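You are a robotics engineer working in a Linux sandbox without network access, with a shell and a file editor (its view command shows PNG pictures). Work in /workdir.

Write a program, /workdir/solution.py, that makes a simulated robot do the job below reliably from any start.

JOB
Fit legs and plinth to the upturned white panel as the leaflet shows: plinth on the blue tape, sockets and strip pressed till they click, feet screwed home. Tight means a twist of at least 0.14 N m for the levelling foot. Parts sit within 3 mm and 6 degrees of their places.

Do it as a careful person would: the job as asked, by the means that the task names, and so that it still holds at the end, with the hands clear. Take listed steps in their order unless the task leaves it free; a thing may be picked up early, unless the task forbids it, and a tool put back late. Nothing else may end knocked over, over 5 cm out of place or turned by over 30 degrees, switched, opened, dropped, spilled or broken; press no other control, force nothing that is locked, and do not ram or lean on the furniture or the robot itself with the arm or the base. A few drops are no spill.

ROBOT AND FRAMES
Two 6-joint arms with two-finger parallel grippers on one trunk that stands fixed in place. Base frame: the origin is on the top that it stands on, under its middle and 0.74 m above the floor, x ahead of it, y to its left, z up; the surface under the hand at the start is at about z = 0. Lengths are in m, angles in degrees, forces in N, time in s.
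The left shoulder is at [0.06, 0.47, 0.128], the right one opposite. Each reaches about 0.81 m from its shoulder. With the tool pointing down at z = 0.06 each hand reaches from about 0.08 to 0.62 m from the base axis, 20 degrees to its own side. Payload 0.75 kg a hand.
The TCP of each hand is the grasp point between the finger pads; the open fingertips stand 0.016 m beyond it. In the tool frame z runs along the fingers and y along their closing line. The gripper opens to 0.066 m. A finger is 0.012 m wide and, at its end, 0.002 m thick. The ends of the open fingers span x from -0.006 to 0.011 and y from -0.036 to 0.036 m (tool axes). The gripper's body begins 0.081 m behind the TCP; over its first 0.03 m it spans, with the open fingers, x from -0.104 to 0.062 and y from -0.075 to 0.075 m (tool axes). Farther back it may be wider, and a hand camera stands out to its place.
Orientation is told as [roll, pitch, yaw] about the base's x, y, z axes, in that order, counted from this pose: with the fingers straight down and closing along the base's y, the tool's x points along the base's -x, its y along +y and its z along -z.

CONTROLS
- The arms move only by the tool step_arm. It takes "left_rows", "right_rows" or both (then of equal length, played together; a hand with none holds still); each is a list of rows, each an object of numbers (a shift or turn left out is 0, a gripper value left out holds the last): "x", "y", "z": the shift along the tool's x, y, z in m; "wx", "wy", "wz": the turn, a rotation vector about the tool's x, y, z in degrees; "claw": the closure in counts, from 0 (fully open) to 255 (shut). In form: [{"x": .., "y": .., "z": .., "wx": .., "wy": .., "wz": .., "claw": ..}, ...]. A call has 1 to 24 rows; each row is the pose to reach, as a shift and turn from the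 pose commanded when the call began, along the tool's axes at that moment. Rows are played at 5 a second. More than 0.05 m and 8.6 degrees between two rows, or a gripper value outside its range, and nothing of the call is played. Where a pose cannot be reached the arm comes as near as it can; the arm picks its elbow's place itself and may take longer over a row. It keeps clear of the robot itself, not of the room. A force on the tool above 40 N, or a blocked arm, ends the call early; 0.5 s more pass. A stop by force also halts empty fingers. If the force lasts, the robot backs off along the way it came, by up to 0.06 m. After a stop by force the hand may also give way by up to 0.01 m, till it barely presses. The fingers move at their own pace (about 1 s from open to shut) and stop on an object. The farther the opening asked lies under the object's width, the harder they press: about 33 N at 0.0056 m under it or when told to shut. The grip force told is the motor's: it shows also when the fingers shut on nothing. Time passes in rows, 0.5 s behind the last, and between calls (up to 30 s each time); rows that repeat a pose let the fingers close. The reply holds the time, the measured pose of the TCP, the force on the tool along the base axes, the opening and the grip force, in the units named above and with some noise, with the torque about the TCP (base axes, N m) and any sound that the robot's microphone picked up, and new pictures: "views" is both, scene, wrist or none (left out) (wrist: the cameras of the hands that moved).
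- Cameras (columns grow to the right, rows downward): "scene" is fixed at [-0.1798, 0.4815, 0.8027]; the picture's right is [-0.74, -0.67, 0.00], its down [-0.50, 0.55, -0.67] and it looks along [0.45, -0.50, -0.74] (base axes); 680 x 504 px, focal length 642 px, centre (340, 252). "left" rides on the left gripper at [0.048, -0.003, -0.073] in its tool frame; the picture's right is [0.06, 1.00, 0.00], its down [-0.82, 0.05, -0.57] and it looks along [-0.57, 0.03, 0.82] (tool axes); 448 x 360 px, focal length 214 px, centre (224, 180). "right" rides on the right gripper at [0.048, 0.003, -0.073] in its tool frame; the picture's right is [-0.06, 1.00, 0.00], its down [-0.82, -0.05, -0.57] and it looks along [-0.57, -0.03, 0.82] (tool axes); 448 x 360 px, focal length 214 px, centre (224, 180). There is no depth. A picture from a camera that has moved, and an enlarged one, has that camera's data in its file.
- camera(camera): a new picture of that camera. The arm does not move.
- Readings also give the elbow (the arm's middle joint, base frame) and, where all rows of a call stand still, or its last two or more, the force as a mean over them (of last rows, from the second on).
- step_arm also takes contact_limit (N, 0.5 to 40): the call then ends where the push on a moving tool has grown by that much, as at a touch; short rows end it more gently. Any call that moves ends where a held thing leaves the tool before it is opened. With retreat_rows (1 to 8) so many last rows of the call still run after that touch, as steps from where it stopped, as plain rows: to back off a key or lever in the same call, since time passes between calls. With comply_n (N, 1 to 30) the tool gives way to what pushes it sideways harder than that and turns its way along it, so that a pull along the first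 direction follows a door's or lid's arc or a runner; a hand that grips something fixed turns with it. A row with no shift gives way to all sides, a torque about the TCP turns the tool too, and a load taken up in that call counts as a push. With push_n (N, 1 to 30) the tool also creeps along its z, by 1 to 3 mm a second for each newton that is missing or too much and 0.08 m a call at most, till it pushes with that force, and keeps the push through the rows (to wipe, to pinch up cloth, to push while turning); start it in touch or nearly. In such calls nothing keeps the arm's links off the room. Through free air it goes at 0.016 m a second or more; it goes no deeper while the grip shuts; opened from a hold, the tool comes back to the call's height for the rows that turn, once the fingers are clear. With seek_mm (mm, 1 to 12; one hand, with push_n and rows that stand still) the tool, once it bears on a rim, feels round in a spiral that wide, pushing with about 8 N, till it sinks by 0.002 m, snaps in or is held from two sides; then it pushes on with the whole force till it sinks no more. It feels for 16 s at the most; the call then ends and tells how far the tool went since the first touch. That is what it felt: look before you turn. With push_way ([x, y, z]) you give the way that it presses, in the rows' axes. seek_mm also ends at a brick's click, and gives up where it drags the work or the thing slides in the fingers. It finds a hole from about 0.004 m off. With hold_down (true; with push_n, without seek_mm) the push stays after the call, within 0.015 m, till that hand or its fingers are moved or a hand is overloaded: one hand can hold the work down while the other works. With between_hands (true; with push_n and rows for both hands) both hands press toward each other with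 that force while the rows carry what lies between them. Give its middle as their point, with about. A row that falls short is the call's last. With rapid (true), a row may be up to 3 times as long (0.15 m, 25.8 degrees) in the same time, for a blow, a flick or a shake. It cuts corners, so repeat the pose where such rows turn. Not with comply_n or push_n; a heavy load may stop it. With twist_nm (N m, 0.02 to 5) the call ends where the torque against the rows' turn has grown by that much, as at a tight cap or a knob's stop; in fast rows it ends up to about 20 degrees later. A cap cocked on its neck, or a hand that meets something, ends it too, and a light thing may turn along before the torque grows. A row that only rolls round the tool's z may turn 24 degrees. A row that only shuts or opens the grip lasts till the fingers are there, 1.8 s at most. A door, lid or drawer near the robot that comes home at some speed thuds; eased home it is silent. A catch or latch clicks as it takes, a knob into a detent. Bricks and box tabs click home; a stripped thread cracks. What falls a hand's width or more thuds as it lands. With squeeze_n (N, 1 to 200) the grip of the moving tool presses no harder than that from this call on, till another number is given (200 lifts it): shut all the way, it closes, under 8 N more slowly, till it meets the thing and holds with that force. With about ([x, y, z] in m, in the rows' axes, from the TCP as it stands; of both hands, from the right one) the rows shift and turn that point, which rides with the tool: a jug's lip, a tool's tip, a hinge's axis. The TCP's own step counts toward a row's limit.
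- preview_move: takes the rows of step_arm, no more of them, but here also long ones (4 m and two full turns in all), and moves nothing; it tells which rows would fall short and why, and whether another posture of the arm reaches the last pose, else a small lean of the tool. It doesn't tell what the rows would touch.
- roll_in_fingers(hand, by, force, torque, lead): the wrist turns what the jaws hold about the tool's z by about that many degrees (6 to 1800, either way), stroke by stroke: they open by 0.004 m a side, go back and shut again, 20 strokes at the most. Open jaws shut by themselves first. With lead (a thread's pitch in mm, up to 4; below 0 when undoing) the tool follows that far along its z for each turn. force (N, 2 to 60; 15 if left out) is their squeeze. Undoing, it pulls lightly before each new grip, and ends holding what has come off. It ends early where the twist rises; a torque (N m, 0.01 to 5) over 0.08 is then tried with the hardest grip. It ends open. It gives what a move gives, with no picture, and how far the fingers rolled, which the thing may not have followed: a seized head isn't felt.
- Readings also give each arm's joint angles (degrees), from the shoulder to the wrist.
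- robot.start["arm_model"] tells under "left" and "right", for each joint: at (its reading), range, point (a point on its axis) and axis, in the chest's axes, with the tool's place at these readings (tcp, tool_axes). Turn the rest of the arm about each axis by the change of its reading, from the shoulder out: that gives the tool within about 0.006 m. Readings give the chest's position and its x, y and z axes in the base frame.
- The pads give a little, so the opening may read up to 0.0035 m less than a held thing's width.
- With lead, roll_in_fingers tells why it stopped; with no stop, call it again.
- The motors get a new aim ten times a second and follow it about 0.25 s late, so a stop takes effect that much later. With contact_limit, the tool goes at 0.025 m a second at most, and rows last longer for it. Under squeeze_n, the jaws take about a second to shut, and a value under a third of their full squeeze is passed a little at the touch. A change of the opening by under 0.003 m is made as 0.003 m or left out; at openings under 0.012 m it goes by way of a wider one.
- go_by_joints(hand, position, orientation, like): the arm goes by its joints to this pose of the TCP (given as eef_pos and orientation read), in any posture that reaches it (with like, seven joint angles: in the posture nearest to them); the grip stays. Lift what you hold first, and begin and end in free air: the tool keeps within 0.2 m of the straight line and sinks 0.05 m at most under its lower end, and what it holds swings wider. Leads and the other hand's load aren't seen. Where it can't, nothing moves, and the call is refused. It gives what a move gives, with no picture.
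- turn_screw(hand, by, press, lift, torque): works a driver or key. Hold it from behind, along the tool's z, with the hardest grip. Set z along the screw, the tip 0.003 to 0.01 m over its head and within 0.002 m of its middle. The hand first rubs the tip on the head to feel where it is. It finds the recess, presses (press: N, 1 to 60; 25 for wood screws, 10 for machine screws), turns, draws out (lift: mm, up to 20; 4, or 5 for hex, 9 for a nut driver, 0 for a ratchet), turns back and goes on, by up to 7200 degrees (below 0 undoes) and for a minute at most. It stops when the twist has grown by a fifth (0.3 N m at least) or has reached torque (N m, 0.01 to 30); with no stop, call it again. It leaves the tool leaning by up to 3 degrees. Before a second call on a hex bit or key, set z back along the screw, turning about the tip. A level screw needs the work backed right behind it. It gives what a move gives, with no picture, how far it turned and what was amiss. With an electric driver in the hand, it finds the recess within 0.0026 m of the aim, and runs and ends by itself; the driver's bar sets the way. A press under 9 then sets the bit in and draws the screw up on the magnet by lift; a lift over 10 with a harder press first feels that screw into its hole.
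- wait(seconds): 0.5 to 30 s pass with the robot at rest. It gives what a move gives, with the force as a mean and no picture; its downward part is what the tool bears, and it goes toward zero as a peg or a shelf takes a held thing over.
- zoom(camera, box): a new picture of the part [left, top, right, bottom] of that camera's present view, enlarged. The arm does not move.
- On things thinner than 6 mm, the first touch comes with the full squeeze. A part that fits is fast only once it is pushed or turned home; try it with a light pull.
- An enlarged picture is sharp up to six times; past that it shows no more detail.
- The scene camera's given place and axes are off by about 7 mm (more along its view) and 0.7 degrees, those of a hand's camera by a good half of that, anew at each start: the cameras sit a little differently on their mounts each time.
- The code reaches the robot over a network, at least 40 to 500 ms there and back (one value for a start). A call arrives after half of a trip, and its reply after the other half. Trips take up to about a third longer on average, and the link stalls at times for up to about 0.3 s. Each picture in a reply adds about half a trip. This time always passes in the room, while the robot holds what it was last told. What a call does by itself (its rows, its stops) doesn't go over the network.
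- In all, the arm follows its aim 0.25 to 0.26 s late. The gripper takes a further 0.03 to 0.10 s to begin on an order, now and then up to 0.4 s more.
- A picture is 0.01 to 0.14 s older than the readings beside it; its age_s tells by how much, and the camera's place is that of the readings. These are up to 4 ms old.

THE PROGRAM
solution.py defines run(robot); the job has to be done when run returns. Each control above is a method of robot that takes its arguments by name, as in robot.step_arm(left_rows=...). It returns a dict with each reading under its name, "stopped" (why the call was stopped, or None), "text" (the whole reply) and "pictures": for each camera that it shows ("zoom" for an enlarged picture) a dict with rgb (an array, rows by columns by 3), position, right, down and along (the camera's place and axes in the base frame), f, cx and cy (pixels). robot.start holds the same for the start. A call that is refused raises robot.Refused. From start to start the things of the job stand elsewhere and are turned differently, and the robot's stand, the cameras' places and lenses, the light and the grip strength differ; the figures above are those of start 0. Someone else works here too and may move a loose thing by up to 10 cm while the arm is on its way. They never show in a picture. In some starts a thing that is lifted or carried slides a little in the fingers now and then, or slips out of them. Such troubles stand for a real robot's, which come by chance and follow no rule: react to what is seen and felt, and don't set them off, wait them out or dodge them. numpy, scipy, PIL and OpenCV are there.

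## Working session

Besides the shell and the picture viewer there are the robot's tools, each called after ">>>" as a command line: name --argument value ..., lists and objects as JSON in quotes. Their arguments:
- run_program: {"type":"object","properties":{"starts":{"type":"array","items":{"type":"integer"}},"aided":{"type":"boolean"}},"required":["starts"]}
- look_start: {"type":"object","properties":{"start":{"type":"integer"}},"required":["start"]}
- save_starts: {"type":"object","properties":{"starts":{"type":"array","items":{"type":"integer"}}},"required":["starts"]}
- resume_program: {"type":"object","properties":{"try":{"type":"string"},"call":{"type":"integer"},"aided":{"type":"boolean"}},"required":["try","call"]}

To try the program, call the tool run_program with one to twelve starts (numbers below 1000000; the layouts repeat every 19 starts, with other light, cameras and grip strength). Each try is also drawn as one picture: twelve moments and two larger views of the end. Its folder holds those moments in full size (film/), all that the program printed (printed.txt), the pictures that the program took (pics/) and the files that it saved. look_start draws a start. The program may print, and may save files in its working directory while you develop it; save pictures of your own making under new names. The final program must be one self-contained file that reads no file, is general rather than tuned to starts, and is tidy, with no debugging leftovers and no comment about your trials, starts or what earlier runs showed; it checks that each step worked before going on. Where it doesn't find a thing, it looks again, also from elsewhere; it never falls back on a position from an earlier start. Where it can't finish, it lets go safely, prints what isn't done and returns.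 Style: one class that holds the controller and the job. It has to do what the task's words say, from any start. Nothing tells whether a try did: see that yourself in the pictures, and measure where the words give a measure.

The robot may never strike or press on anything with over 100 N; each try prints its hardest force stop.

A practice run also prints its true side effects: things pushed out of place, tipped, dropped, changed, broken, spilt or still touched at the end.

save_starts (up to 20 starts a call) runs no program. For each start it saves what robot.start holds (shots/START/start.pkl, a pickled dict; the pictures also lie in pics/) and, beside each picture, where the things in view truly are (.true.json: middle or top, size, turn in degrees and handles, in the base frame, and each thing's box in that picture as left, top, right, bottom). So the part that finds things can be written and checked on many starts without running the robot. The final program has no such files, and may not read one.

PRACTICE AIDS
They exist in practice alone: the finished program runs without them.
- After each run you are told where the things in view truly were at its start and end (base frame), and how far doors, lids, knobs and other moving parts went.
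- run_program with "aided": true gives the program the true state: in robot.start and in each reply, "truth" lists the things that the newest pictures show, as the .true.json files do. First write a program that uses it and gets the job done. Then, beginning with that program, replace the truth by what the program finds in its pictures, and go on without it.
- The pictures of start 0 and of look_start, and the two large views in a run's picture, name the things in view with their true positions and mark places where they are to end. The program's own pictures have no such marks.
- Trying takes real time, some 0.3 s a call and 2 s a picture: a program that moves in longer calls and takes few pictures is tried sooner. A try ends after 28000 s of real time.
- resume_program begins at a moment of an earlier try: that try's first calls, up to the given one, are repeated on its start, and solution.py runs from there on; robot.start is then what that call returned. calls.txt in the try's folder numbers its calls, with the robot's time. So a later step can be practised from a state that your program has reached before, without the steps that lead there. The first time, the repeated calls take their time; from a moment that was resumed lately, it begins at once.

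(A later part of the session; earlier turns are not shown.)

```bash
cd /workdir && for s in 1 18; do echo == $s; tail -5 runs/023_start$s/calls.txt | cut -c1-300; ls -la --time-style=full-iso runs/023_start$s | awk '{print $5,$7,$9}' | tail -32 | tr '\n' ';'; echo; done; for s in 2 4 6 11 15 17; do ls -la --time-style=full-iso runs/023_start$s/log.pkl runs/023_start$s/film.png; done; free -m; df -h /workdir | tail -1; cat /sys/fs/cgroup/memory.max /sys/fs/cgroup/memory.events 2>/dev/null
```

```text
== 1
634 1206.7 s step_arm
635 1206.8 s camera
636 1208.9 s step_arm
637 1209.0 s camera
638 1213.2 s step_arm
  ;4096 19:39:18.466924708 .;4096 18:44:12.446210561 ..;13121 00:00:00.000000000 calls.txt;4096 19:39:18.282924699 film;1494286 00:00:00.000000000 film.png;28044 19:37:00.310102819 notes.txt;12288 19:38:32.021313369 pics;40 19:37:00.302918103 printed.txt;89695 18:44:12.446210561 solution.py;38942 18:52:04.937049316 state_0084.pkl;39464 18:53:17.341072866 state_0104.pkl;39968 18:54:14.175762226 state_0125.pkl;39978 18:56:40.973002601 state_0179.pkl;39988 18:57:44.434711016 state_0201.pkl;39998 18:58:34.588805801 state_0219.pkl;40008 18:59:22.341057768 state_0235.pkl;40019 19:00:21.137315111 state_0260.pkl;40029 19:01:13.579841396 state_0278.pkl;40039 19:02:18.029369373 state_0299.pkl;40049 19:03:15.123879740 state_0319.pkl;40049 19:04:04.028470464 state_0334.pkl;40059 19:06:57.001978964 state_0385.pkl;40059 19:07:45.468684765 state_0405.pkl;40069 19:10:28.256359087 state_0448.pkl;40069 19:30:10.777526538 state_0466.pkl;40079 19:33:13.840322573 state_0517.pkl;40079 19:33:51.708556161 state_0533.pkl;40089 19:36:53.112223233 state_0588.pkl;40089 19:37:00.310102819 state_0591.pkl;
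== 18
471 914.4 s camera
472 916.6 s step_arm
473 918.4 s step_arm
474 920.4 s step_arm
475 922.6 s step_arm
  ;4096 19:30:24.926899201 .;4096 18:44:12.446210561 ..;9608 00:00:00.000000000 calls.txt;4096 19:30:24.882899199 film;1442257 00:00:00.000000000 film.png;19366 19:28:28.562893638 notes.txt;12288 19:28:22.349045188 pics;46 19:02:19.602818632 printed.txt;89695 18:43:45.907669775 solution.py;39886 18:51:09.928233986 state_0084.pkl;40408 18:52:23.769559068 state_0104.pkl;40418 18:53:20.282892750 state_0126.pkl;40922 18:54:14.616943504 state_0147.pkl;40922 18:54:53.938797327 state_0160.pkl;40932 18:55:55.063528130 state_0182.pkl;40942 18:56:58.382803276 state_0207.pkl;40952 18:57:56.642806061 state_0230.pkl;40962 18:58:49.130941671 state_0248.pkl;40973 18:59:51.204682438 state_0271.pkl;40973 19:02:19.611689691 state_0325.pkl;40973 19:05:07.982826682 state_0373.pkl;40983 19:06:20.102830130 state_0390.pkl;40993 19:07:13.778880264 state_0411.pkl;40993 19:08:01.917058205 state_0426.pkl;41003 19:10:45.996839803 state_0468.pkl;
-rw-r--r-- 1 agent agent  1439830 1970-01-01 00:00:00.000000000 +0000 runs/023_start2/film.png
-rw-r--r-- 1 agent agent 91504117 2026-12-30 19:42:34.786934093 +0000 runs/023_start2/log.pkl
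-rw-r--r-- 1 agent agent   1359760 1970-01-01 00:00:00.000000000 +0000 runs/023_start4/film.png
-rw-r--r-- 1 agent agent 119578453 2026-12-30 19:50:08.550955786 +0000 runs/023_start4/log.pkl
-rw-r--r-- 1 agent agent   1521308 1970-01-01 00:00:00.000000000 +0000 runs/023_start6/film.png
-rw-r--r-- 1 agent agent 133251001 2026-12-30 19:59:59.514984038 +0000 runs/023_start6/log.pkl
-rw-r--r-- 1 agent agent  1479224 1970-01-01 00:00:00.000000000 +0000 runs/023_start11/film.png
-rw-r--r-- 1 agent agent 90817609 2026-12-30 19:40:44.190928806 +0000 runs/023_start11/log.pkl
-rw-r--r-- 1 agent agent   1483884 1970-01-01 00:00:00.000000000 +0000 runs/023_start15/film.png
-rw-r--r-- 1 agent agent 115438595 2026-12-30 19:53:38.590965827 +0000 runs/023_start15/log.pkl
-rw-r--r-- 1 agent agent  1478217 1970-01-01 00:00:00.000000000 +0000 runs/023_start17/film.png
-rw-r--r-- 1 agent agent 23647190 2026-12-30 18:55:04.126797814 +0000 runs/023_start17/log.pkl
               total        used        free      shared  buff/cache   available
Mem:            3984         265        3805          13          75        3718
Swap:              0           0           0
/dev/vda        252G  5.2G   76G   7% /
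```

View /workdir/runs/023_start2/film.png

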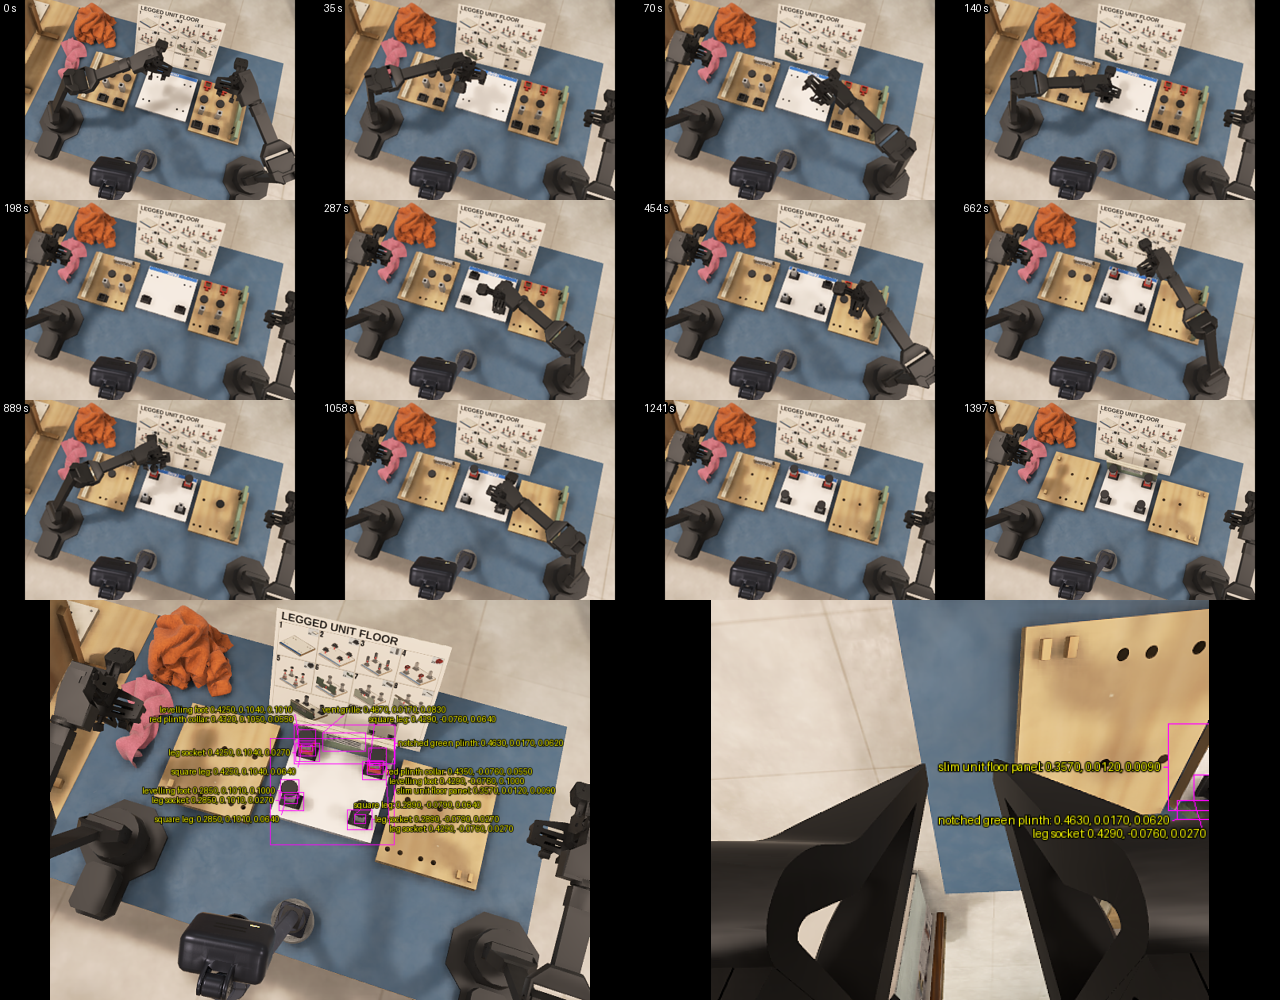

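```bash
cd /workdir && cat src/c_vis.py
```

```text
# ---------------------------------------------------------------- pictures

def develop(view, rgb):
    """Keeps a picture smoothed, once as it looks and once in linear light for its edges."""
    rgb = rgb.astype(np.float32)
    view.smooth, view.light = (cv2.GaussianBlur(image, (0, 0), 0.7) for image in (rgb, (rgb / 255) ** 2.2))
    view.tones = None


def project(view, points):
    """Pixel positions and camera coordinates of points."""
    local = (points - view.T[:3, 3]) @ view.T[:3, :3]
    return local[..., :2] / np.maximum(local[..., 2:], 1e-3) * view.f + view.centre, local


def sample(image, pixels, outside=0):
    """Values of an image at the nearest pixels."""
    u, v = np.moveaxis(np.rint(pixels).astype(int), -1, 0)
    inside = (u >= 0) & (v >= 0) & (u < image.shape[1]) & (v < image.shape[0])
    return np.where(inside, image[v * inside, u * inside], outside)


def find_edges(view, shape, T, reach, others):
    """For each visible edge sample, the best picture edge within reach across it."""
    eye, R, E = view.T[:3, 3], T[:3, :3], shape.edges
    sideways = unit(np.cross(E[:, 3:6], E[:, :3] - apply(inv(T), eye[None])))
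    facing = (sideways * E[:, 6:9]).sum(1, keepdims=True)
    outline = np.abs(facing[:, 0]) > np.where(E[:, 10], 0.97, 0.707)
    own = E[:, :3] + E[:, 11:] * (np.where(outline[:, None], np.sign(facing) * sideways, E[:, 6:9])
                                  - np.sqrt(2) * E[:, 6:9])
    points = apply(T, own)
    pixels, local = project(view, points)
    tangents = project(view, points + MM * E[:, 3:6] @ R.T)[0] - pixels
    i = np.flatnonzero((local[:, 2] > 0.02) & (sample(view.clear, pixels) > 0)
                       & (outline | (E[:, 10] == 0) & (E[:, 11] < MM))
                       & (np.linalg.norm(tangents, axis=1) > 0.3 * MM * view.f / local[:, 2]))
    i = i[~hidden(shape, T, eye, apply(T, E[i, :3] + (E[i, 9:10] + 0.1 * MM) * E[i, 6:9]))]
    for other, where in others:
        i = i[~hidden(other, where, eye, points[i], 0.6 * MM)]
    if len(i) == 0:
        return None
    along = unit(tangents[i])
    across = along[:, ::-1] * [-1, 1]
    span = int(np.clip(np.ceil(reach * view.f / np.median(local[i, 2])), 2, 40))
    offsets = np.arange(-span - 1, span + 1.1, 0.5)
    profile = 0
    for slide in (-1.5, 0, 1.5):
        at = ((pixels[i] + slide * along)[:, None] + offsets[:, None] * across[:, None])
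        profile = profile + cv2.remap(view.light, at.astype(np.float32), None, cv2.INTER_LINEAR,
                                      borderMode=cv2.BORDER_REPLICATE) / 3
    slope, offsets = np.linalg.norm(profile[:, 2:] - profile[:, :-2], axis=2), offsets[1:-1]
    contrast = slope / (2.2 * profile[:, 1:-1].mean(2) + 0.025)
    peaks = (slope[:, 1:-1] >= slope[:, :-2]) & (slope[:, 1:-1] > slope[:, 2:])
    merit = peaks * np.sqrt(contrast[:, 1:-1]) * np.exp(-(offsets[1:-1] / span) ** 2)
    rows, k = np.arange(len(i)), merit.argmax(1) + 1
    before, peak, after = (slope[rows, k + d] for d in (-1, 0, 1))
    offset = offsets[k] + 0.25 * (before - after) / np.minimum(before - 2 * peak + after, -1e-9)
    weight = (merit.max(1) > 0) * np.clip((contrast[rows, k] - 0.02) / 0.08, 0, 1)
    return Record(view=view, points=own[i], across=across, weight=weight,
                  found=pixels[i] + np.clip(offset, -99, 99)[:, None] * across)


def fit(views, shape, prior, sigma, reaches, others=(), start=None):
    """Pose of a shape from its edges, looked for within shrinking reaches (mm).

    The result tells the pose, what the pictures alone say of it (info), how many samples
    were in view, and the share of them that lie on an edge (support).
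    """
    T = prior if start is None else start
    stiffness = np.diag(1 / sigma ** 2) if np.ndim(sigma) == 1 else np.linalg.inv(sigma)
    for reach in reaches:
        matches = [m for m in (find_edges(v, shape, T, reach * MM, others) for v in views) if m]
        for _ in range(3):
            info, pull, hits, seen = np.zeros((6, 6)), np.zeros(6), 0.0, 0
            for m in matches:
                pixels, local = project(m.view, apply(T, m.points))
                miss = ((m.found - pixels) * m.across).sum(1)
                zoom = m.view.f / local[:, 2]
                lever = np.c_[m.across, -(m.across * local[:, :2]).sum(1) / local[:, 2]]
                lever = lever * zoom[:, None] @ (m.view.T[:3, :3].T @ T[:3, :3])
                J = np.c_[lever, np.cross(m.points, lever)]
                scale = np.maximum(0.6, 0.3 * reach * MM * zoom)
                weight = 0.3 * m.weight / (scale * (1 + (miss / scale) ** 2)) ** 2
                info += J.T @ (J * weight[:, None])
                pull += J.T @ (weight * miss)
                hits += m.weight @ np.exp(-(miss / np.maximum(1.0, 0.8 * MM * zoom)) ** 2)
                seen += len(miss)
            T = bump(T, np.linalg.solve(info + stiffness, pull - stiffness @ diff(prior, T)))
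    return Record(T=T, info=info, seen=seen, support=hits / max(seen, 1))


def best_fit(views, shape, prior, covariance, reaches, others=(), tries=8):
    """The best of several fits that begin at scattered poses, since one may cling to a wrong edge."""
    steps = np.random.default_rng(0).multivariate_normal(np.zeros(6), covariance, tries // 2)
    starts = [prior] + [bump(prior, sign * step) for step in steps for sign in (1, -1)]
    fits = [fit(views, shape, prior, covariance, reaches, others, start) for start in starts]
    return max(fits, key=lambda found: found.support * found.seen ** 0.2)


def colours(rgb):
    """Warmth, greenness and brightness of pixels."""
    r, g, b = np.moveaxis(np.log(rgb + 12.0), -1, 0)
    return np.stack([r - b, g - (r + b) / 2, rgb.mean(-1)], -1)


def colour_scale(views):
    """A camera's colours of the blue table and of the wood, which stand in for a grey card."""
    pixels = colours(np.vstack([view.smooth[view.clear > 0][::7] for view in views]))
    pixels = pixels[(pixels[:, 2] > 50) & (np.abs(pixels[:, 1]) < 0.2)]
    cold, warm = np.percentile(pixels[:, 0], (12, 90))
    return (np.median(pixels[pixels[:, 0] < 0.75 * cold + 0.25 * warm], axis=0),
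            np.median(pixels[pixels[:, 0] > 0.25 * cold + 0.75 * warm], axis=0))


def tone_map(view, tone):
    """+1 where the picture has that tone, -1 where it has not, 0 where it cannot tell."""
    if not view.tones:
        table, wood = view.arm.colours
        warm, green, level = np.moveaxis(colours(view.smooth) - (table + wood) * [0.5, 0.5, 0], -1, 0)
        gain = (wood[0] - table[0]) / 2
        warm, green, level = warm / gain, green / gain + 0.1, level / wood[2]
        leafy = (green > 0.14) & (level > 0.25) & (warm > -0.4) & (warm < 2 * green)
        plain = (np.abs(warm) < 0.55) & ~leafy
        view.tones = dict(
            black=plain & (level < 0.58) | (level < 0.25), grey=plain & (level > 0.6), green=leafy,
            white=plain & (level > 0.85), red=(warm > 1.1) & (green < -0.5),
            wood=(warm > 0.55) & (warm < 1.9) & (green > -0.15) & ~leafy, table=warm < -0.55)
    return (2 * view.tones[tone].astype(np.int8) - 1) * view.clear.astype(np.int8)


def finger_mask(view):
    """1 where the picture shows the room, 0 on the fingers and at its border."""
    height, width = view.smooth.shape[:2]
    clear = np.pad(np.ones((height - 6, width - 6), np.uint8), 3)
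    in_tool = Record(T=view.arm.mount, f=view.f, centre=view.centre)
    for block in finger_blocks(view.width):
        outline = cv2.convexHull(np.rint(project(in_tool, block)[0]).astype(np.int32))
        cv2.fillConvexPoly(clear, outline, 0)
        cv2.polylines(clear, [outline], True, 0, int(view.f / 40) + 2)
    clear[int(view.centre[1] + 0.5 * view.f):] = 0
    return clear


def whiteness(view, poses):
    """For each pose of the panel, how well the picture is white within its rim and not beyond."""
    return sample(tone_map(view, "white"), project(view, apply(poses, RIM))[0]) @ RIM_WHITE


def planar_steps(reach, step, turns):
    """Shifts on a square grid, each with each turn about the vertical (degrees)."""
    shifts = np.arange(-reach, reach + step / 2, step)
    x, y, turn = np.array(list(product(shifts, shifts, turns))).T
    return pose(np.c_[x, y, 0 * x], rot(2, turn * DEG))


# ---------------------------------------------------------------- searching

CELL, LAYER = 3 * MM, 4 * MM
TONES = ("edge", "black", "grey", "red", "green", "wood", "white", "table")


def edge_map(view):
    slopes = [cv2.Sobel(view.smooth, -1, dx, 1 - dx) / 8 for dx in (0, 1)]
    contrast = np.sqrt((slopes[0] ** 2 + slopes[1] ** 2).sum(2)) / (view.smooth.mean(2) + 40)
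    size = 2 * int(0.5 * CELL * view.f / view.T[2, 3]) + 1
    strength = cv2.dilate(np.clip((contrast - 0.03) / 0.07, 0, 1), np.ones((size, size)))
    return (2 * strength - 1) * view.clear


def gather(views):
    """How far the pictures agree on each tone, for every cell of the room over the table."""
    xs, ys = np.arange(0.04, 0.62, CELL), np.arange(-0.58, 0.56, CELL)
    cells = np.stack(np.meshgrid(xs, ys, indexing="ij"), -1)
    votes = np.zeros((32, len(xs), len(ys), len(TONES) + 1), np.float32)
    for view in views:
        maps = np.dstack([edge_map(view)] + [tone_map(view, tone) for tone in TONES[1:]]
                         + [view.clear]).astype(np.float32)
        local = project(view, np.dstack([cells, np.full(cells.shape[:2], 0.05)]))[1]
        weight = np.exp(-(local ** 2).sum(2) / 0.3 ** 2) * (local[..., 2] > 0.04)
        weight = weight[..., None].astype(np.float32)
        lens = np.array([[view.f, 0, view.centre[0]], [0, view.f, view.centre[1]], [0, 0, 1]])
        for k, layer in enumerate(votes):
            plane = np.array([[0, CELL, xs[0]], [CELL, 0, ys[0]], [0, 0, k * LAYER], [0, 0, 1]])
            layer += weight * cv2.warpPerspective(maps, lens @ inv(view.T)[:3] @ plane, (len(ys), len(xs)),
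                                                  flags=cv2.WARP_INVERSE_MAP | cv2.INTER_NEAREST)
    return Record(cells=cells, seen=votes[0, ..., -1].copy(),
                  votes={tone: votes[..., i] / (votes[..., -1] + 0.15) for i, tone in enumerate(TONES)})


def patches(grid, mask, least):
    """Convex outlines of the patches of a mask that cover at least that area, largest first."""
    mask = cv2.morphologyEx(mask.astype(np.uint8), cv2.MORPH_OPEN, np.ones((3, 3)))
    count, labels = cv2.connectedComponents(mask)
    found = sorted((grid.cells[labels == k] for k in range(1, count)), key=len, reverse=True)
    return [cells[ConvexHull(cells).vertices] for cells in found if len(cells) * CELL ** 2 > least]


def find_furniture(grid, panel):
    """The trays, and the leaflet that leans back behind the panel, as blocks of the room."""
    blocks = []
    for outline in patches(grid, grid.votes["wood"][5] > -0.2 * (grid.seen > 0.3), 0.02):
        corners = cv2.boxPoints(cv2.minAreaRect(np.float32(outline / MM)))
        blocks.append(np.array([(x, y, z) for x, y in corners for z in (0, TRAY_TOP / MM)]))
    beside = np.isinf(top_height(PANEL, panel, grid.cells, 15 * MM))
    for outline in patches(grid, (grid.votes["white"][1] > 0.1) & beside, 0.02)[:1]:
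        sides = np.roll(outline, -1, axis=0) - outline
        along = unit(sides[sides[:, 1].argmin()])
        axes = np.array([(-along[1], along[0], 0), (-along[0], -along[1], 0), UP])
        depth, width = (outline @ axes[:2, :2].T / MM).T
        blocks.append(np.array([(depth.min() + back, y, z) for y in (width.min(), width.max())
                                for back, z in ((0, 0), (135, 290), (200, 290), (200, 0))]) @ axes)
    return [make_part(solid([block], step=999), np.eye(4)) for block in blocks]


def top_points(shape, R, count=40):
    """About so many points of the shape's upper side, when it is turned by R."""
    corners = shape.corners @ R.T
    spots = np.random.default_rng(0).uniform(corners.min(0), corners.max(0), (4 * count, 3))
    spots[:, 2] = top_height(shape, pose(R=R), spots[:, :2], -0.8 * MM)
    return spots[np.isfinite(spots[:, 2])][:count]


def tone_points(kind, T):
    """Points of a part's upper side by the tone that they have: its own, or black in a bore."""
    points = top_points(kind, T[:3, :3]) + T[:3, 3]
    if kind.bore is None or T[2, 2] < 0.7:
        return [(kind.tone, points)]
    bore = apply(T, kind.bore[None])
    return [(kind.tone, points[np.linalg.norm(points - bore, axis=1) > 9 * MM]), ("black", bore)]


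def turns_alike(kind, rest):
    """How many turns about the vertical leave a resting part looking the same."""
    return sum(np.allclose(rest[2, :3] @ S[:3, :3], rest[2, :3], atol=0.02) for S in kind.symmetries)


def propose(grid, kind, free, floor):
    """Likely resting poses of a kind of part over the free cells, the best first.

    floor is the height of what a part would lie on at each cell.
    """
    pad, (nx, ny) = int(kind.radius / CELL) + 2, grid.cells.shape[:2]
    maps = {tone: np.pad(grid.votes[tone], ((0, 0), (pad, pad), (pad, pad)))
            for tone in (kind.tone, "black", "edge")}
    proposals = []
    for rest, height in product(kind.rests, (0, 0.02)):
        edges = kind.edges[kind.edges[:, 10] == 0]
        probes = apply(rest, edges[:, :3] + (edges[:, 9:10] + 0.5 * MM) * edges[:, 6:9])
        edges = apply(rest, edges[~hidden(kind, rest, 0.25 * UP, probes), :3])
        toned = tone_points(kind, rest)
        cues = [(tone, points[:25], 0.5 / len(toned)) for tone, points in toned]
        cues.append(("edge", edges[::len(edges) // 45 + 1], 1.0))
        yaws = np.arange(0, 2 * np.pi / turns_alike(kind, rest), min(12 * DEG, 5 * MM / kind.radius))
        poses = pose(height * UP, rot(2, yaws))
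        scores = np.zeros((len(poses), nx, ny), np.float32)
        for score, T in zip(scores, poses):
            for tone, points, share in cues:
                total, votes = np.zeros_like(score), maps[tone]
                for i, j, k in np.rint(apply(T, points) / [CELL, CELL, LAYER]).astype(int):
                    total += votes[min(max(k, 0), len(votes) - 1), pad + i:pad + i + nx, pad + j:pad + j + ny]
                score += share * total / len(points)
        best = (scores.max(0) - 0.25 * (np.abs(floor - height) > 0.01)) * free
        for i, j in np.argwhere((best == cv2.dilate(best, np.ones((9, 9)))) & (best > 0)):
            proposals.append((best[i, j], pose(np.r_[grid.cells[i, j], 0])
                              @ poses[scores[:, i, j].argmax()] @ rest))
    return [T for _, T in sorted(proposals, key=lambda proposal: -proposal[0])]


def coverage(views, kind, T):
    """How well the part's upper side has its tones in the pictures, from -1 to 1."""
    shares = []
    for tone, points in tone_points(kind, T):
        votes = np.concatenate([sample(tone_map(view, tone), project(view, points)[0]) for view in views])
        shares.append(votes.sum() / (np.abs(votes).sum() + 0.1 * len(points)))
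    return min(shares)


def resting_spread(kind, T, shift, tilt):
    """Covariance of the pose of a lying part, uncertain by shift (mm) along the top and by tilt (degrees)."""
    axes = np.kron(np.eye(2), T[:3, :3])
    sigma = spread((shift, shift, 2.5), (tilt, tilt, min(10, 1.5 * shift * MM / kind.radius / DEG)))
    return axes.T @ np.diag(sigma ** 2) @ axes


def centre_of(kind, T):
    return apply(T, kind.middle[None])[..., 0, :]


def examine(views, kind, T, others=(), reaches=(4, 3, 2, 1.2), tries=0, tilt=0.4):
    """Fits a guessed resting pose to the nearest pictures that show it, and rates it."""
    centre = centre_of(kind, T)
    views = [view for view in views if sample(view.clear, project(view, apply(T, kind.corners))[0]).mean() > 0.4]
    views = sorted(views, key=lambda view: np.linalg.norm(view.T[:3, 3] - centre))[:5]
    if not views:
        return make_part(kind, T)
    found = best_fit(views, kind, T, resting_spread(kind, T, reaches[0], tilt), reaches, others, tries)
    merit = found.support * min(1, found.seen / 40) + 0.3 * min(0, coverage(views, kind, found.T) - 0.5)
    return make_part(kind, found.T, merit + 0.08 * (found.T[2, 2] > 0.95))


def best_part(parts):
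    return max(parts, key=lambda part: part.merit, default=None)


def polish(views, part, others):
    """Tries a found part turned end for end, slid along its length and, if it fits badly, lying aslant."""
    kind, centre = part.kind, pose(centre_of(part.kind, part.T))
    turns = (0, np.pi) if turns_alike(kind, part.T) == 1 else (0,)
    slides = np.linspace(-0.2, 0.2, 11) * kind.radius if kind.radius > 0.05 else (0,)
    best = best_part(examine(views, kind, centre @ pose(R=rot(2, turn)) @ inv(centre) @ part.T @ pose((slide, 0, 0)),
                             others) for turn, slide in product(turns, slides))
    best = examine(views, kind, best.T, others, tries=8)
    if best.merit < 0.68:
        aslant = examine(views, kind, best.T, others, (6, 4, 3, 2, 1.2), 16, tilt=10)
        return aslant if aslant.merit > best.merit + 0.08 else best
    return best


def overlap(first, second):
    """Whether two parts would fill the same room."""
    for a, b in ((first, second), (second, first)):
        points = apply(inv(b.T) @ a.T, a.kind.edges[::3, :3] * 0.8 + a.kind.middle * 0.2)
        low, high = b.kind.corners.min(0), b.kind.corners.max(0)
        if ((points > low) & (points < high)).all(1).mean() > 0.08:
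            return True
    return False
```

```bash
cd /workdir && for s in 4 15; do echo == $s; grep -v -E "tighten|turned|checkpoint|^ |Error" runs/023_start$s/notes.txt | awk '/MOVE plinth/{f=1} f' | grep -v -E "hang|align|gripped" | cut -c1-170; done; echo; for s in 2 4 6 11 15 17 18 1; do echo == $s; grep " parts " runs/023_start$s/notes.txt | cut -c1-260; done
```

```text
== 4
[582 0s] MOVE plinth cost=2.03 arm=right at=[ 343.5 -421.6   22.2] to=[236.2 -48.2  18. ] stop=False
[585 0s] pick look merit=0.0 moved=[0. 0. 0. 0. 0. 0.]
[585 0s] SETBACK why=Traceback (most recent call last):

[632 1366s] track support=0.77 n=3468 off=[ 0.1 -0.2  0.3 -0.  -0.   0.2]
[632 1366s] parts n=17 p=plinth 0.83 strip 0.85 grille 0.88
[632 1366s] MOVE plinth cost=2.48 arm=right at=[ 343.3 -421.5   22.6] to=[236.1 -48.6  18. ] stop=False
[634 0s] pick look merit=0.0 moved=[0. 0. 0. 0. 0. 0.]
[634 0s] SETBACK why=Traceback (most recent call last):

[682 1510s] track support=0.77 n=3679 off=[ 0.1  0.1  0.3 -0.  -0.  -0. ]
[682 1510s] parts n=17 p=plinth 0.84 strip 0.84 grille 0.89
[682 1510s] MOVE plinth cost=3.44 arm=right at=[ 343.4 -421.6   22.1] to=[236.1 -48.7  18. ] stop=False
[685 0s] pick look merit=0.98 moved=[-0.4 -0.2 -0.3 -0.   0.1 -0.1]
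[692 0s] grasp firm=0.92 n=34 d=[0.2 0.5 0.  0.1 0.  0. ] slid=0.92 e=[0.5 0.5 0.  0.3 0.1 0. ]
[692 0s] panel support=0.96 n=13 off=[-0.8  0.4  0.  -0.   0.  -0.1]
[705 1592s] down at=[-0.4  1.2 -0.6  0.  -0.1  0.1] F=[-0.8 -2.2  0.4] width=15.5
[708 0s] panel support=0.75 n=9 off=[-0.1 -0.5  0.   0.  -0.   0.1]
[708 0s] sits support=0.71 n=87 off=[ 0.7  0.4 -0.2 -0.5  0.  -0.4]
[708 0s] MOVE grille cost=1.66 arm=left at=[451.4 227.4  22.4] to=[236.1 -47.7  60. ] stop=False
[711 0s] pick look merit=0.89 moved=[ 0.2 -0.7 -0.4  0.1  0.1  0.1]
[718 0s] grasp firm=0.88 n=81 d=[-0.   0.1  0.2 -0.1 -0.  -0.7] slid=0.91 e=[-0.   0.2  0.8 -0.3 -0.  -0.8]
[718 0s] panel support=0.74 n=141 off=[ 0.7 -0.5 -0.2 -0.   0.  -0.1]
[718 0s] host support=0.8 n=14 off=[ 0.6  2.4 -0.2 -1.   0.  -0.3]
[726 1633s] hover at=[-0.6 -0.3 52.7  0.2  0.5 -0.1] F=[ 0.1 -1.4 -0.5] width=14.9
[727 1635s] sunk at=[ 0.6 -0.3 38.9  0.7 -0.9 -0.1] F=[ 1.4 -5.8 -0.3] width=14.9
[728 1639s] down at=[-0.2  0.5 -0.3 -0.2  0.1  0.1] F=[-1.9  4.4 -2. ] width=14.9
[731 0s] panel support=0.72 n=49 off=[-0.2  0.1 -0.1 -0.   0.  -0.1]
[731 0s] sits support=0.81 n=114 off=[ 1.3  2.5 -0.5  0.3 -0.5 -0. ]
[731 0s] SETBACK why=Traceback (most recent call last):

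[778 1753s] track support=0.74 n=3017 off=[ 0.3  0.5  0.2 -0.  -0.   0.3]
[778 1753s] parts n=17 p=strip 0.84 grille 0.81
[778 1753s] MOVE grille cost=0.27 arm=right at=[237.8 -48.6  59.4] to=[236.2 -48.6  60. ] stop=False
[780 0s] pick look merit=0.91 moved=[-0.7 -0.1 -0.3 -0.   0.1  0. ]
[786 0s] grasp firm=0.93 n=62 d=[0.8 1.  0.5 0.1 0.  0.1] slid=0.92 e=[ 0.4  0.9 -0.4  0.3  1.6 -0. ]
[786 0s] panel support=0.77 n=114 off=[-0.6 -0.  -0.  -0.  -0.  -0.2]
[786 0s] host support=0.46 n=5 off=[ 0.6  2.4 -0.2 -1.   0.  -0.3]
[790 1794s] hover at=[-0.  -0.  49.5 -0.1  0.1  0. ] F=[-1.2 -2.1 -2.4] width=14.9
[791 1796s] sunk at=[ 1.2 -0.6 39.9 -0.5 -1.3  0.1] F=[ 1.8  4.  -0.5] width=14.9
[792 1800s] down at=[-1.4  0.3 -0.3  0.1  0.2  0.1] F=[2.  5.2 4.4] width=14.9
[795 0s] panel support=0.73 n=22 off=[-0.6 -0.1  0.1  0.   0.   0.1]
[795 0s] sits support=0.85 n=98 off=[ 0.7  2.1 -0.5 -0.   0.3 -0.2]
[795 0s] MOVE strip cost=2.59 arm=left at=[326.4 349.6  33.8] to=[236.1 -47.2  99. ] stop=False
[798 0s] pick look merit=1.01 moved=[ 1.   0.4 -0.6  0.  -0.   0. ]
[805 0s] grasp firm=0.82 n=122 d=[ 0.5  0.7  0.4  0.1  0.1 -0.3] slid=0.82 e=[ 1.2  0.6  0.6  0.1 -0.1 -0.2]
[805 0s] panel support=0.75 n=114 off=[ 1.2 -0.2 -0.1 -0.   0.   0.1]
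[805 0s] host support=0.92 n=6 off=[ 0.6  2.4 -0.2 -1.   0.  -0.3]
[812 1840s] hover at=[-0.4  0.1  9.4 -0.  -0.1 -0. ] F=[-1.9  6.5 -3.7] width=20.2
[813 1842s] sunk at=[-0.9  0.8  6.9 -0.1  0.3  0. ] F=[ 1.6 -3.8  2.6] width=20.2
[814 1845s] sunk at=[-0.5  0.9  6.6 -0.1  0.3  0. ] F=[ 1.5 -3.9  5.1] width=20.2
[816 0s] grasp firm=0.8 n=122 d=[ 0.6  0.5  0.5 -0.   0.1 -0.3] slid=0.83 e=[ 0.6  0.6  0.6 -0.1  0.3 -0.4]
[816 0s] panel support=0.82 n=20 off=[ 0.1 -0.1 -0.  -0.   0.  -0. ]
[816 0s] host support=0.0 n=0 off=[ 0.6  2.4 -0.2 -1.   0.  -0.3]
[823 1857s] hover at=[ 0.3 -0.1 12.6 -0.3 -0.4  0.2] F=[ 0.1 -2.4 -0.7] width=20.2
[824 1859s] sunk at=[ 0.3  0.   2.5 -0.7  0.7  0.2] F=[-2.9  7.2 -3. ] width=20.2
[825 1861s] down at=[ 1.2 -0.6  1.2  0.  -0.1  0. ] F=[ 1.1 -7.4  4.8] width=20.2
[826 1862s] press 12 at=[ 0.3 -0.8  1.1  0.  -0.   0. ] F=[ 1.6 -5.  10.9] width=20.2
[827 1864s] step_arm stop=None text=['heard: snap']
[827 1864s] press 17 at=[-0.4 -1.1  0.2  0.2  0.2 -0. ] F=[-1.9  1.9  9.4] width=20.2
[831 0s] panel support=0.7 n=77 off=[-0.5 -0.3 -0.1 -0.   0.  -0.1]
[831 0s] sits support=0.81 n=136 off=[ 0.7  2.4 -1.   0.2 -0.1 -0.1]
== 15
[750 0s] MOVE plinth cost=7.0 arm=right at=[ 349.5 -406.7   22.4] to=[352.4 -18.5  18. ] stop=True
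[753 0s] pick look merit=0.97 moved=[ 0.2 -0.  -0.7  0.  -0.1  0. ]
[760 0s] grasp firm=0.83 n=44 d=[ 0.  -0.7 -0.1 -0.2 -0.  -0. ] slid=0.97 e=[-0.2 -0.8 -2.  -0.4  0.3 -0.2]
[764 1636s] MOVE plinth cost=0.86 arm=left at=[351.8 -18.5  18. ] to=[361.9  94.9  18. ] stop=False
[768 0s] pick look merit=0.93 moved=[-0.1  0.6 -0.6 -0.  -0.  -0.2]
[775 0s] grasp firm=0.92 n=37 d=[ 0.  -1.   0.2 -0.1  0.  -0.2] slid=0.92 e=[-0.4 -0.5  2.7 -0.2 -4.3  0.5]
[775 0s] panel support=0.72 n=80 off=[0.2 0.1 0.1 0.  0.  0.4]
[786 1688s] down at=[ 0.2  0.3 -0.2  0.  -0.2 -0.1] F=[-0.4  1.2  1.1] width=15.5
[789 0s] panel support=0.73 n=9 off=[ 0.   0.2  0.   0.  -0.  -0. ]
[789 0s] sits support=0.83 n=102 off=[ 0.2 -0.1 -0.2 -0.   0.  -0.2]
[789 0s] MOVE grille cost=0.69 arm=left at=[457.9 218.1  21.5] to=[360.9  94.6  60. ] stop=False
[791 0s] pick look merit=0.84 moved=[-0.5 -0.3  0.2  0.1  0.2 -0. ]
[798 0s] grasp firm=0.9 n=89 d=[ 0.6 -0.5  0.1 -0.   0.  -0.1] slid=0.9 e=[ 0.6 -0.4  0.   0.   0.7 -0.2]
[798 0s] panel support=0.7 n=137 off=[-1.   0.   0.   0.  -0.  -0.1]
[798 0s] host support=0.9 n=33 off=[ 0.6  0.1 -0.2 -0.1  0.  -0.2]
[807 1724s] hover at=[ 0.8  0.5 47.8 -0.  -0.1 -0. ] F=[-2.7  3.  -2.3] width=15.1
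[808 1726s] sunk at=[ 1.  -0.2 39.3 -0.8 -0.8  0. ] F=[ 2.6 -1.7 -0.2] width=15.1
[809 1730s] down at=[-0.5  1.   0.   0.2  0.2  0.2] F=[ 1.  -1.3  2.2] width=15.1
[812 0s] panel support=0.6 n=18 off=[ 0.2 -0.1  0.   0.   0.  -0.1]
[812 0s] sits support=0.79 n=118 off=[-0.1  0.6 -0.   0.   0.6  0. ]
[812 0s] SETBACK why=Traceback (most recent call last):

[859 1837s] track support=0.76 n=3051 off=[ 0.5  0.1  0.4  0.  -0.   0. ]
[859 1837s] parts n=17 p=strip 0.76
[859 1837s] MOVE strip cost=1.69 arm=left at=[346.7 353.9  32.3] to=[361.3  94.5  99. ] stop=False
[862 0s] pick look merit=0.83 moved=[-1.7  0.1  1.4 -0.1  0.2  0. ]
[869 0s] grasp firm=0.72 n=90 d=[-0.  -0.3 -0.   0.  -0.  -0.3] slid=0.72 e=[-0.1 -0.3 -0.7  0.1  0.4 -0.3]
[869 0s] panel support=0.67 n=102 off=[-1.2  0.1  0.   0.  -0.  -0.1]
[869 0s] host support=0.61 n=22 off=[ 0.3  0.2 -0.2 -0.2  0.  -0. ]
[872 1887s] hover at=[-0.2 -0.1  8.6  0.1  0.4  0. ] F=[-1.6  3.1 -2.7] width=20.2
[873 1889s] sunk at=[ 0.2  0.3  3.3 -0.2 -0.1  0.1] F=[-2.4  0.7 -1.9] width=20.2
[874 1891s] down at=[-0.7  1.1  2.6  0.4  0.4  0.1] F=[ 2.4 -3.7  8.4] width=20.2
[875 1892s] press 12 at=[-0.6  0.9  2.4  0.4  0.4  0. ] F=[ 1.  -3.3 11.4] width=20.2
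[876 1893s] step_arm stop=None text=['heard: snap']
[876 1893s] press 17 at=[-0.4  0.   1.3  0.1  0.4  0. ] F=[ 0.6 -2.4 12.4] width=20.2
[880 0s] panel support=0.7 n=40 off=[ 0.3 -1.   0.1  0.   0.  -0.1]
[880 0s] sits support=0.75 n=133 off=[ 0.8  0.5 -0.2 -0.1 -0.2  0. ]

== 2
[84 91s] parts n=17 p=plinth 0.85 strip 0.68 grille 0.77 collar 0.88 collar 0.88 leg 0.81 leg 0.77 leg 0.76 leg 0.67 socket 0.85 socket 0.81 socket 0.74 socket 0.74 foot 0.84 foot 0.79 foot 0.77 foot 0.68
[274 471s] parts n=17 p=plinth 0.87 strip 0.63 grille 0.78 collar 0.89 collar 0.80 leg 0.77 foot 0.86 foot 0.83 foot 0.78 foot 0.67
== 4
[84 108s] parts n=17 p=plinth 0.82 strip 0.86 grille 0.84 collar 0.91 collar 0.87 leg 0.94 leg 0.80 leg 0.76 leg 0.75 socket 0.84 socket 0.83 socket 0.82 socket 0.74 foot 0.83 foot 0.82 foot 0.81 foot 0.80
[632 1366s] parts n=17 p=plinth 0.83 strip 0.85 grille 0.88
[682 1510s] parts n=17 p=plinth 0.84 strip 0.84 grille 0.89
[778 1753s] parts n=17 p=strip 0.84 grille 0.81
== 6
[84 132s] parts n=17 p=plinth 0.85 strip 0.76 grille 0.86 collar 0.91 collar 0.90 leg 0.91 leg 0.81 leg 0.78 leg 0.73 socket 0.82 socket 0.80 socket 0.78 socket 0.73 foot 0.80 foot 0.82 foot 0.82 foot 0.82
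[611 1535s] parts n=17 p=plinth 0.85 strip 0.77 grille 0.88
[663 1720s] parts n=17 p=plinth 0.88 strip 0.79 grille 0.85
[714 1900s] parts n=17 p=plinth 0.85 strip 0.84 grille 0.85
[764 2074s] parts n=17 p=plinth 0.86 strip 0.84 grille 0.86
[815 2255s] parts n=17 p=plinth 0.86 strip 0.77 grille 0.87
== 11
[84 95s] parts n=17 p=plinth 0.84 strip 0.81 grille 0.84 collar 0.92 collar 0.89 leg 0.85 leg 0.82 leg 0.78 leg 0.76 socket 0.84 socket 0.81 socket 0.80 socket 0.79 foot 0.82 foot 0.82 foot 0.81 foot 0.71
[664 1340s] parts n=17 p=strip 0.73
== 15
[84 99s] parts n=17 p=plinth 0.87 strip 0.47 grille 0.89 collar 0.92 collar 0.90 leg 0.85 leg 0.82 leg 0.75 leg 0.73 socket 0.84 socket 0.82 socket 0.81 socket 0.85 foot 0.84 foot 0.82 foot 0.81 foot 0.76
[301 562s] parts n=17 p=plinth 0.86 strip 0.50 grille 0.88 collar 0.92 collar 0.91 foot 0.84 foot 0.82 foot 0.81 foot 0.81
[705 1473s] parts n=17 p=plinth 0.87 strip 0.49 grille 0.88 foot 0.84
[859 1837s] parts n=17 p=strip 0.76
== 17
[84 104s] parts n=17 p=plinth 0.78 strip 0.70 grille 0.77 collar 0.87 collar 0.84 leg 0.78 leg 0.77 leg 0.76 leg 0.74 socket 0.83 socket 0.78 socket 0.77 socket 0.60 foot 0.82 foot 0.79 foot 0.76 foot 0.76
== 18
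[84 97s] parts n=17 p=plinth 0.81 strip 0.90 grille 0.93 collar 0.90 collar 0.88 leg 0.88 leg 0.80 leg 0.75 leg 0.75 socket 0.82 socket 0.81 socket 0.75 socket 0.64 foot 0.85 foot 0.82 foot 0.76 foot 0.72
[373 661s] parts n=17 p=plinth 0.81 strip 0.85 grille 0.88 collar 0.91 collar 0.77 foot 0.85 foot 0.82 foot 0.82 foot 0.81
== 1
[84 93s] parts n=17 p=plinth 0.85 strip 0.81 grille 0.88 collar 0.92 collar 0.90 leg 0.89 leg 0.83 leg 0.79 leg 0.73 socket 0.81 socket 0.79 socket 0.70 socket 0.68 foot 0.84 foot 0.83 foot 0.79 foot 0.64
```

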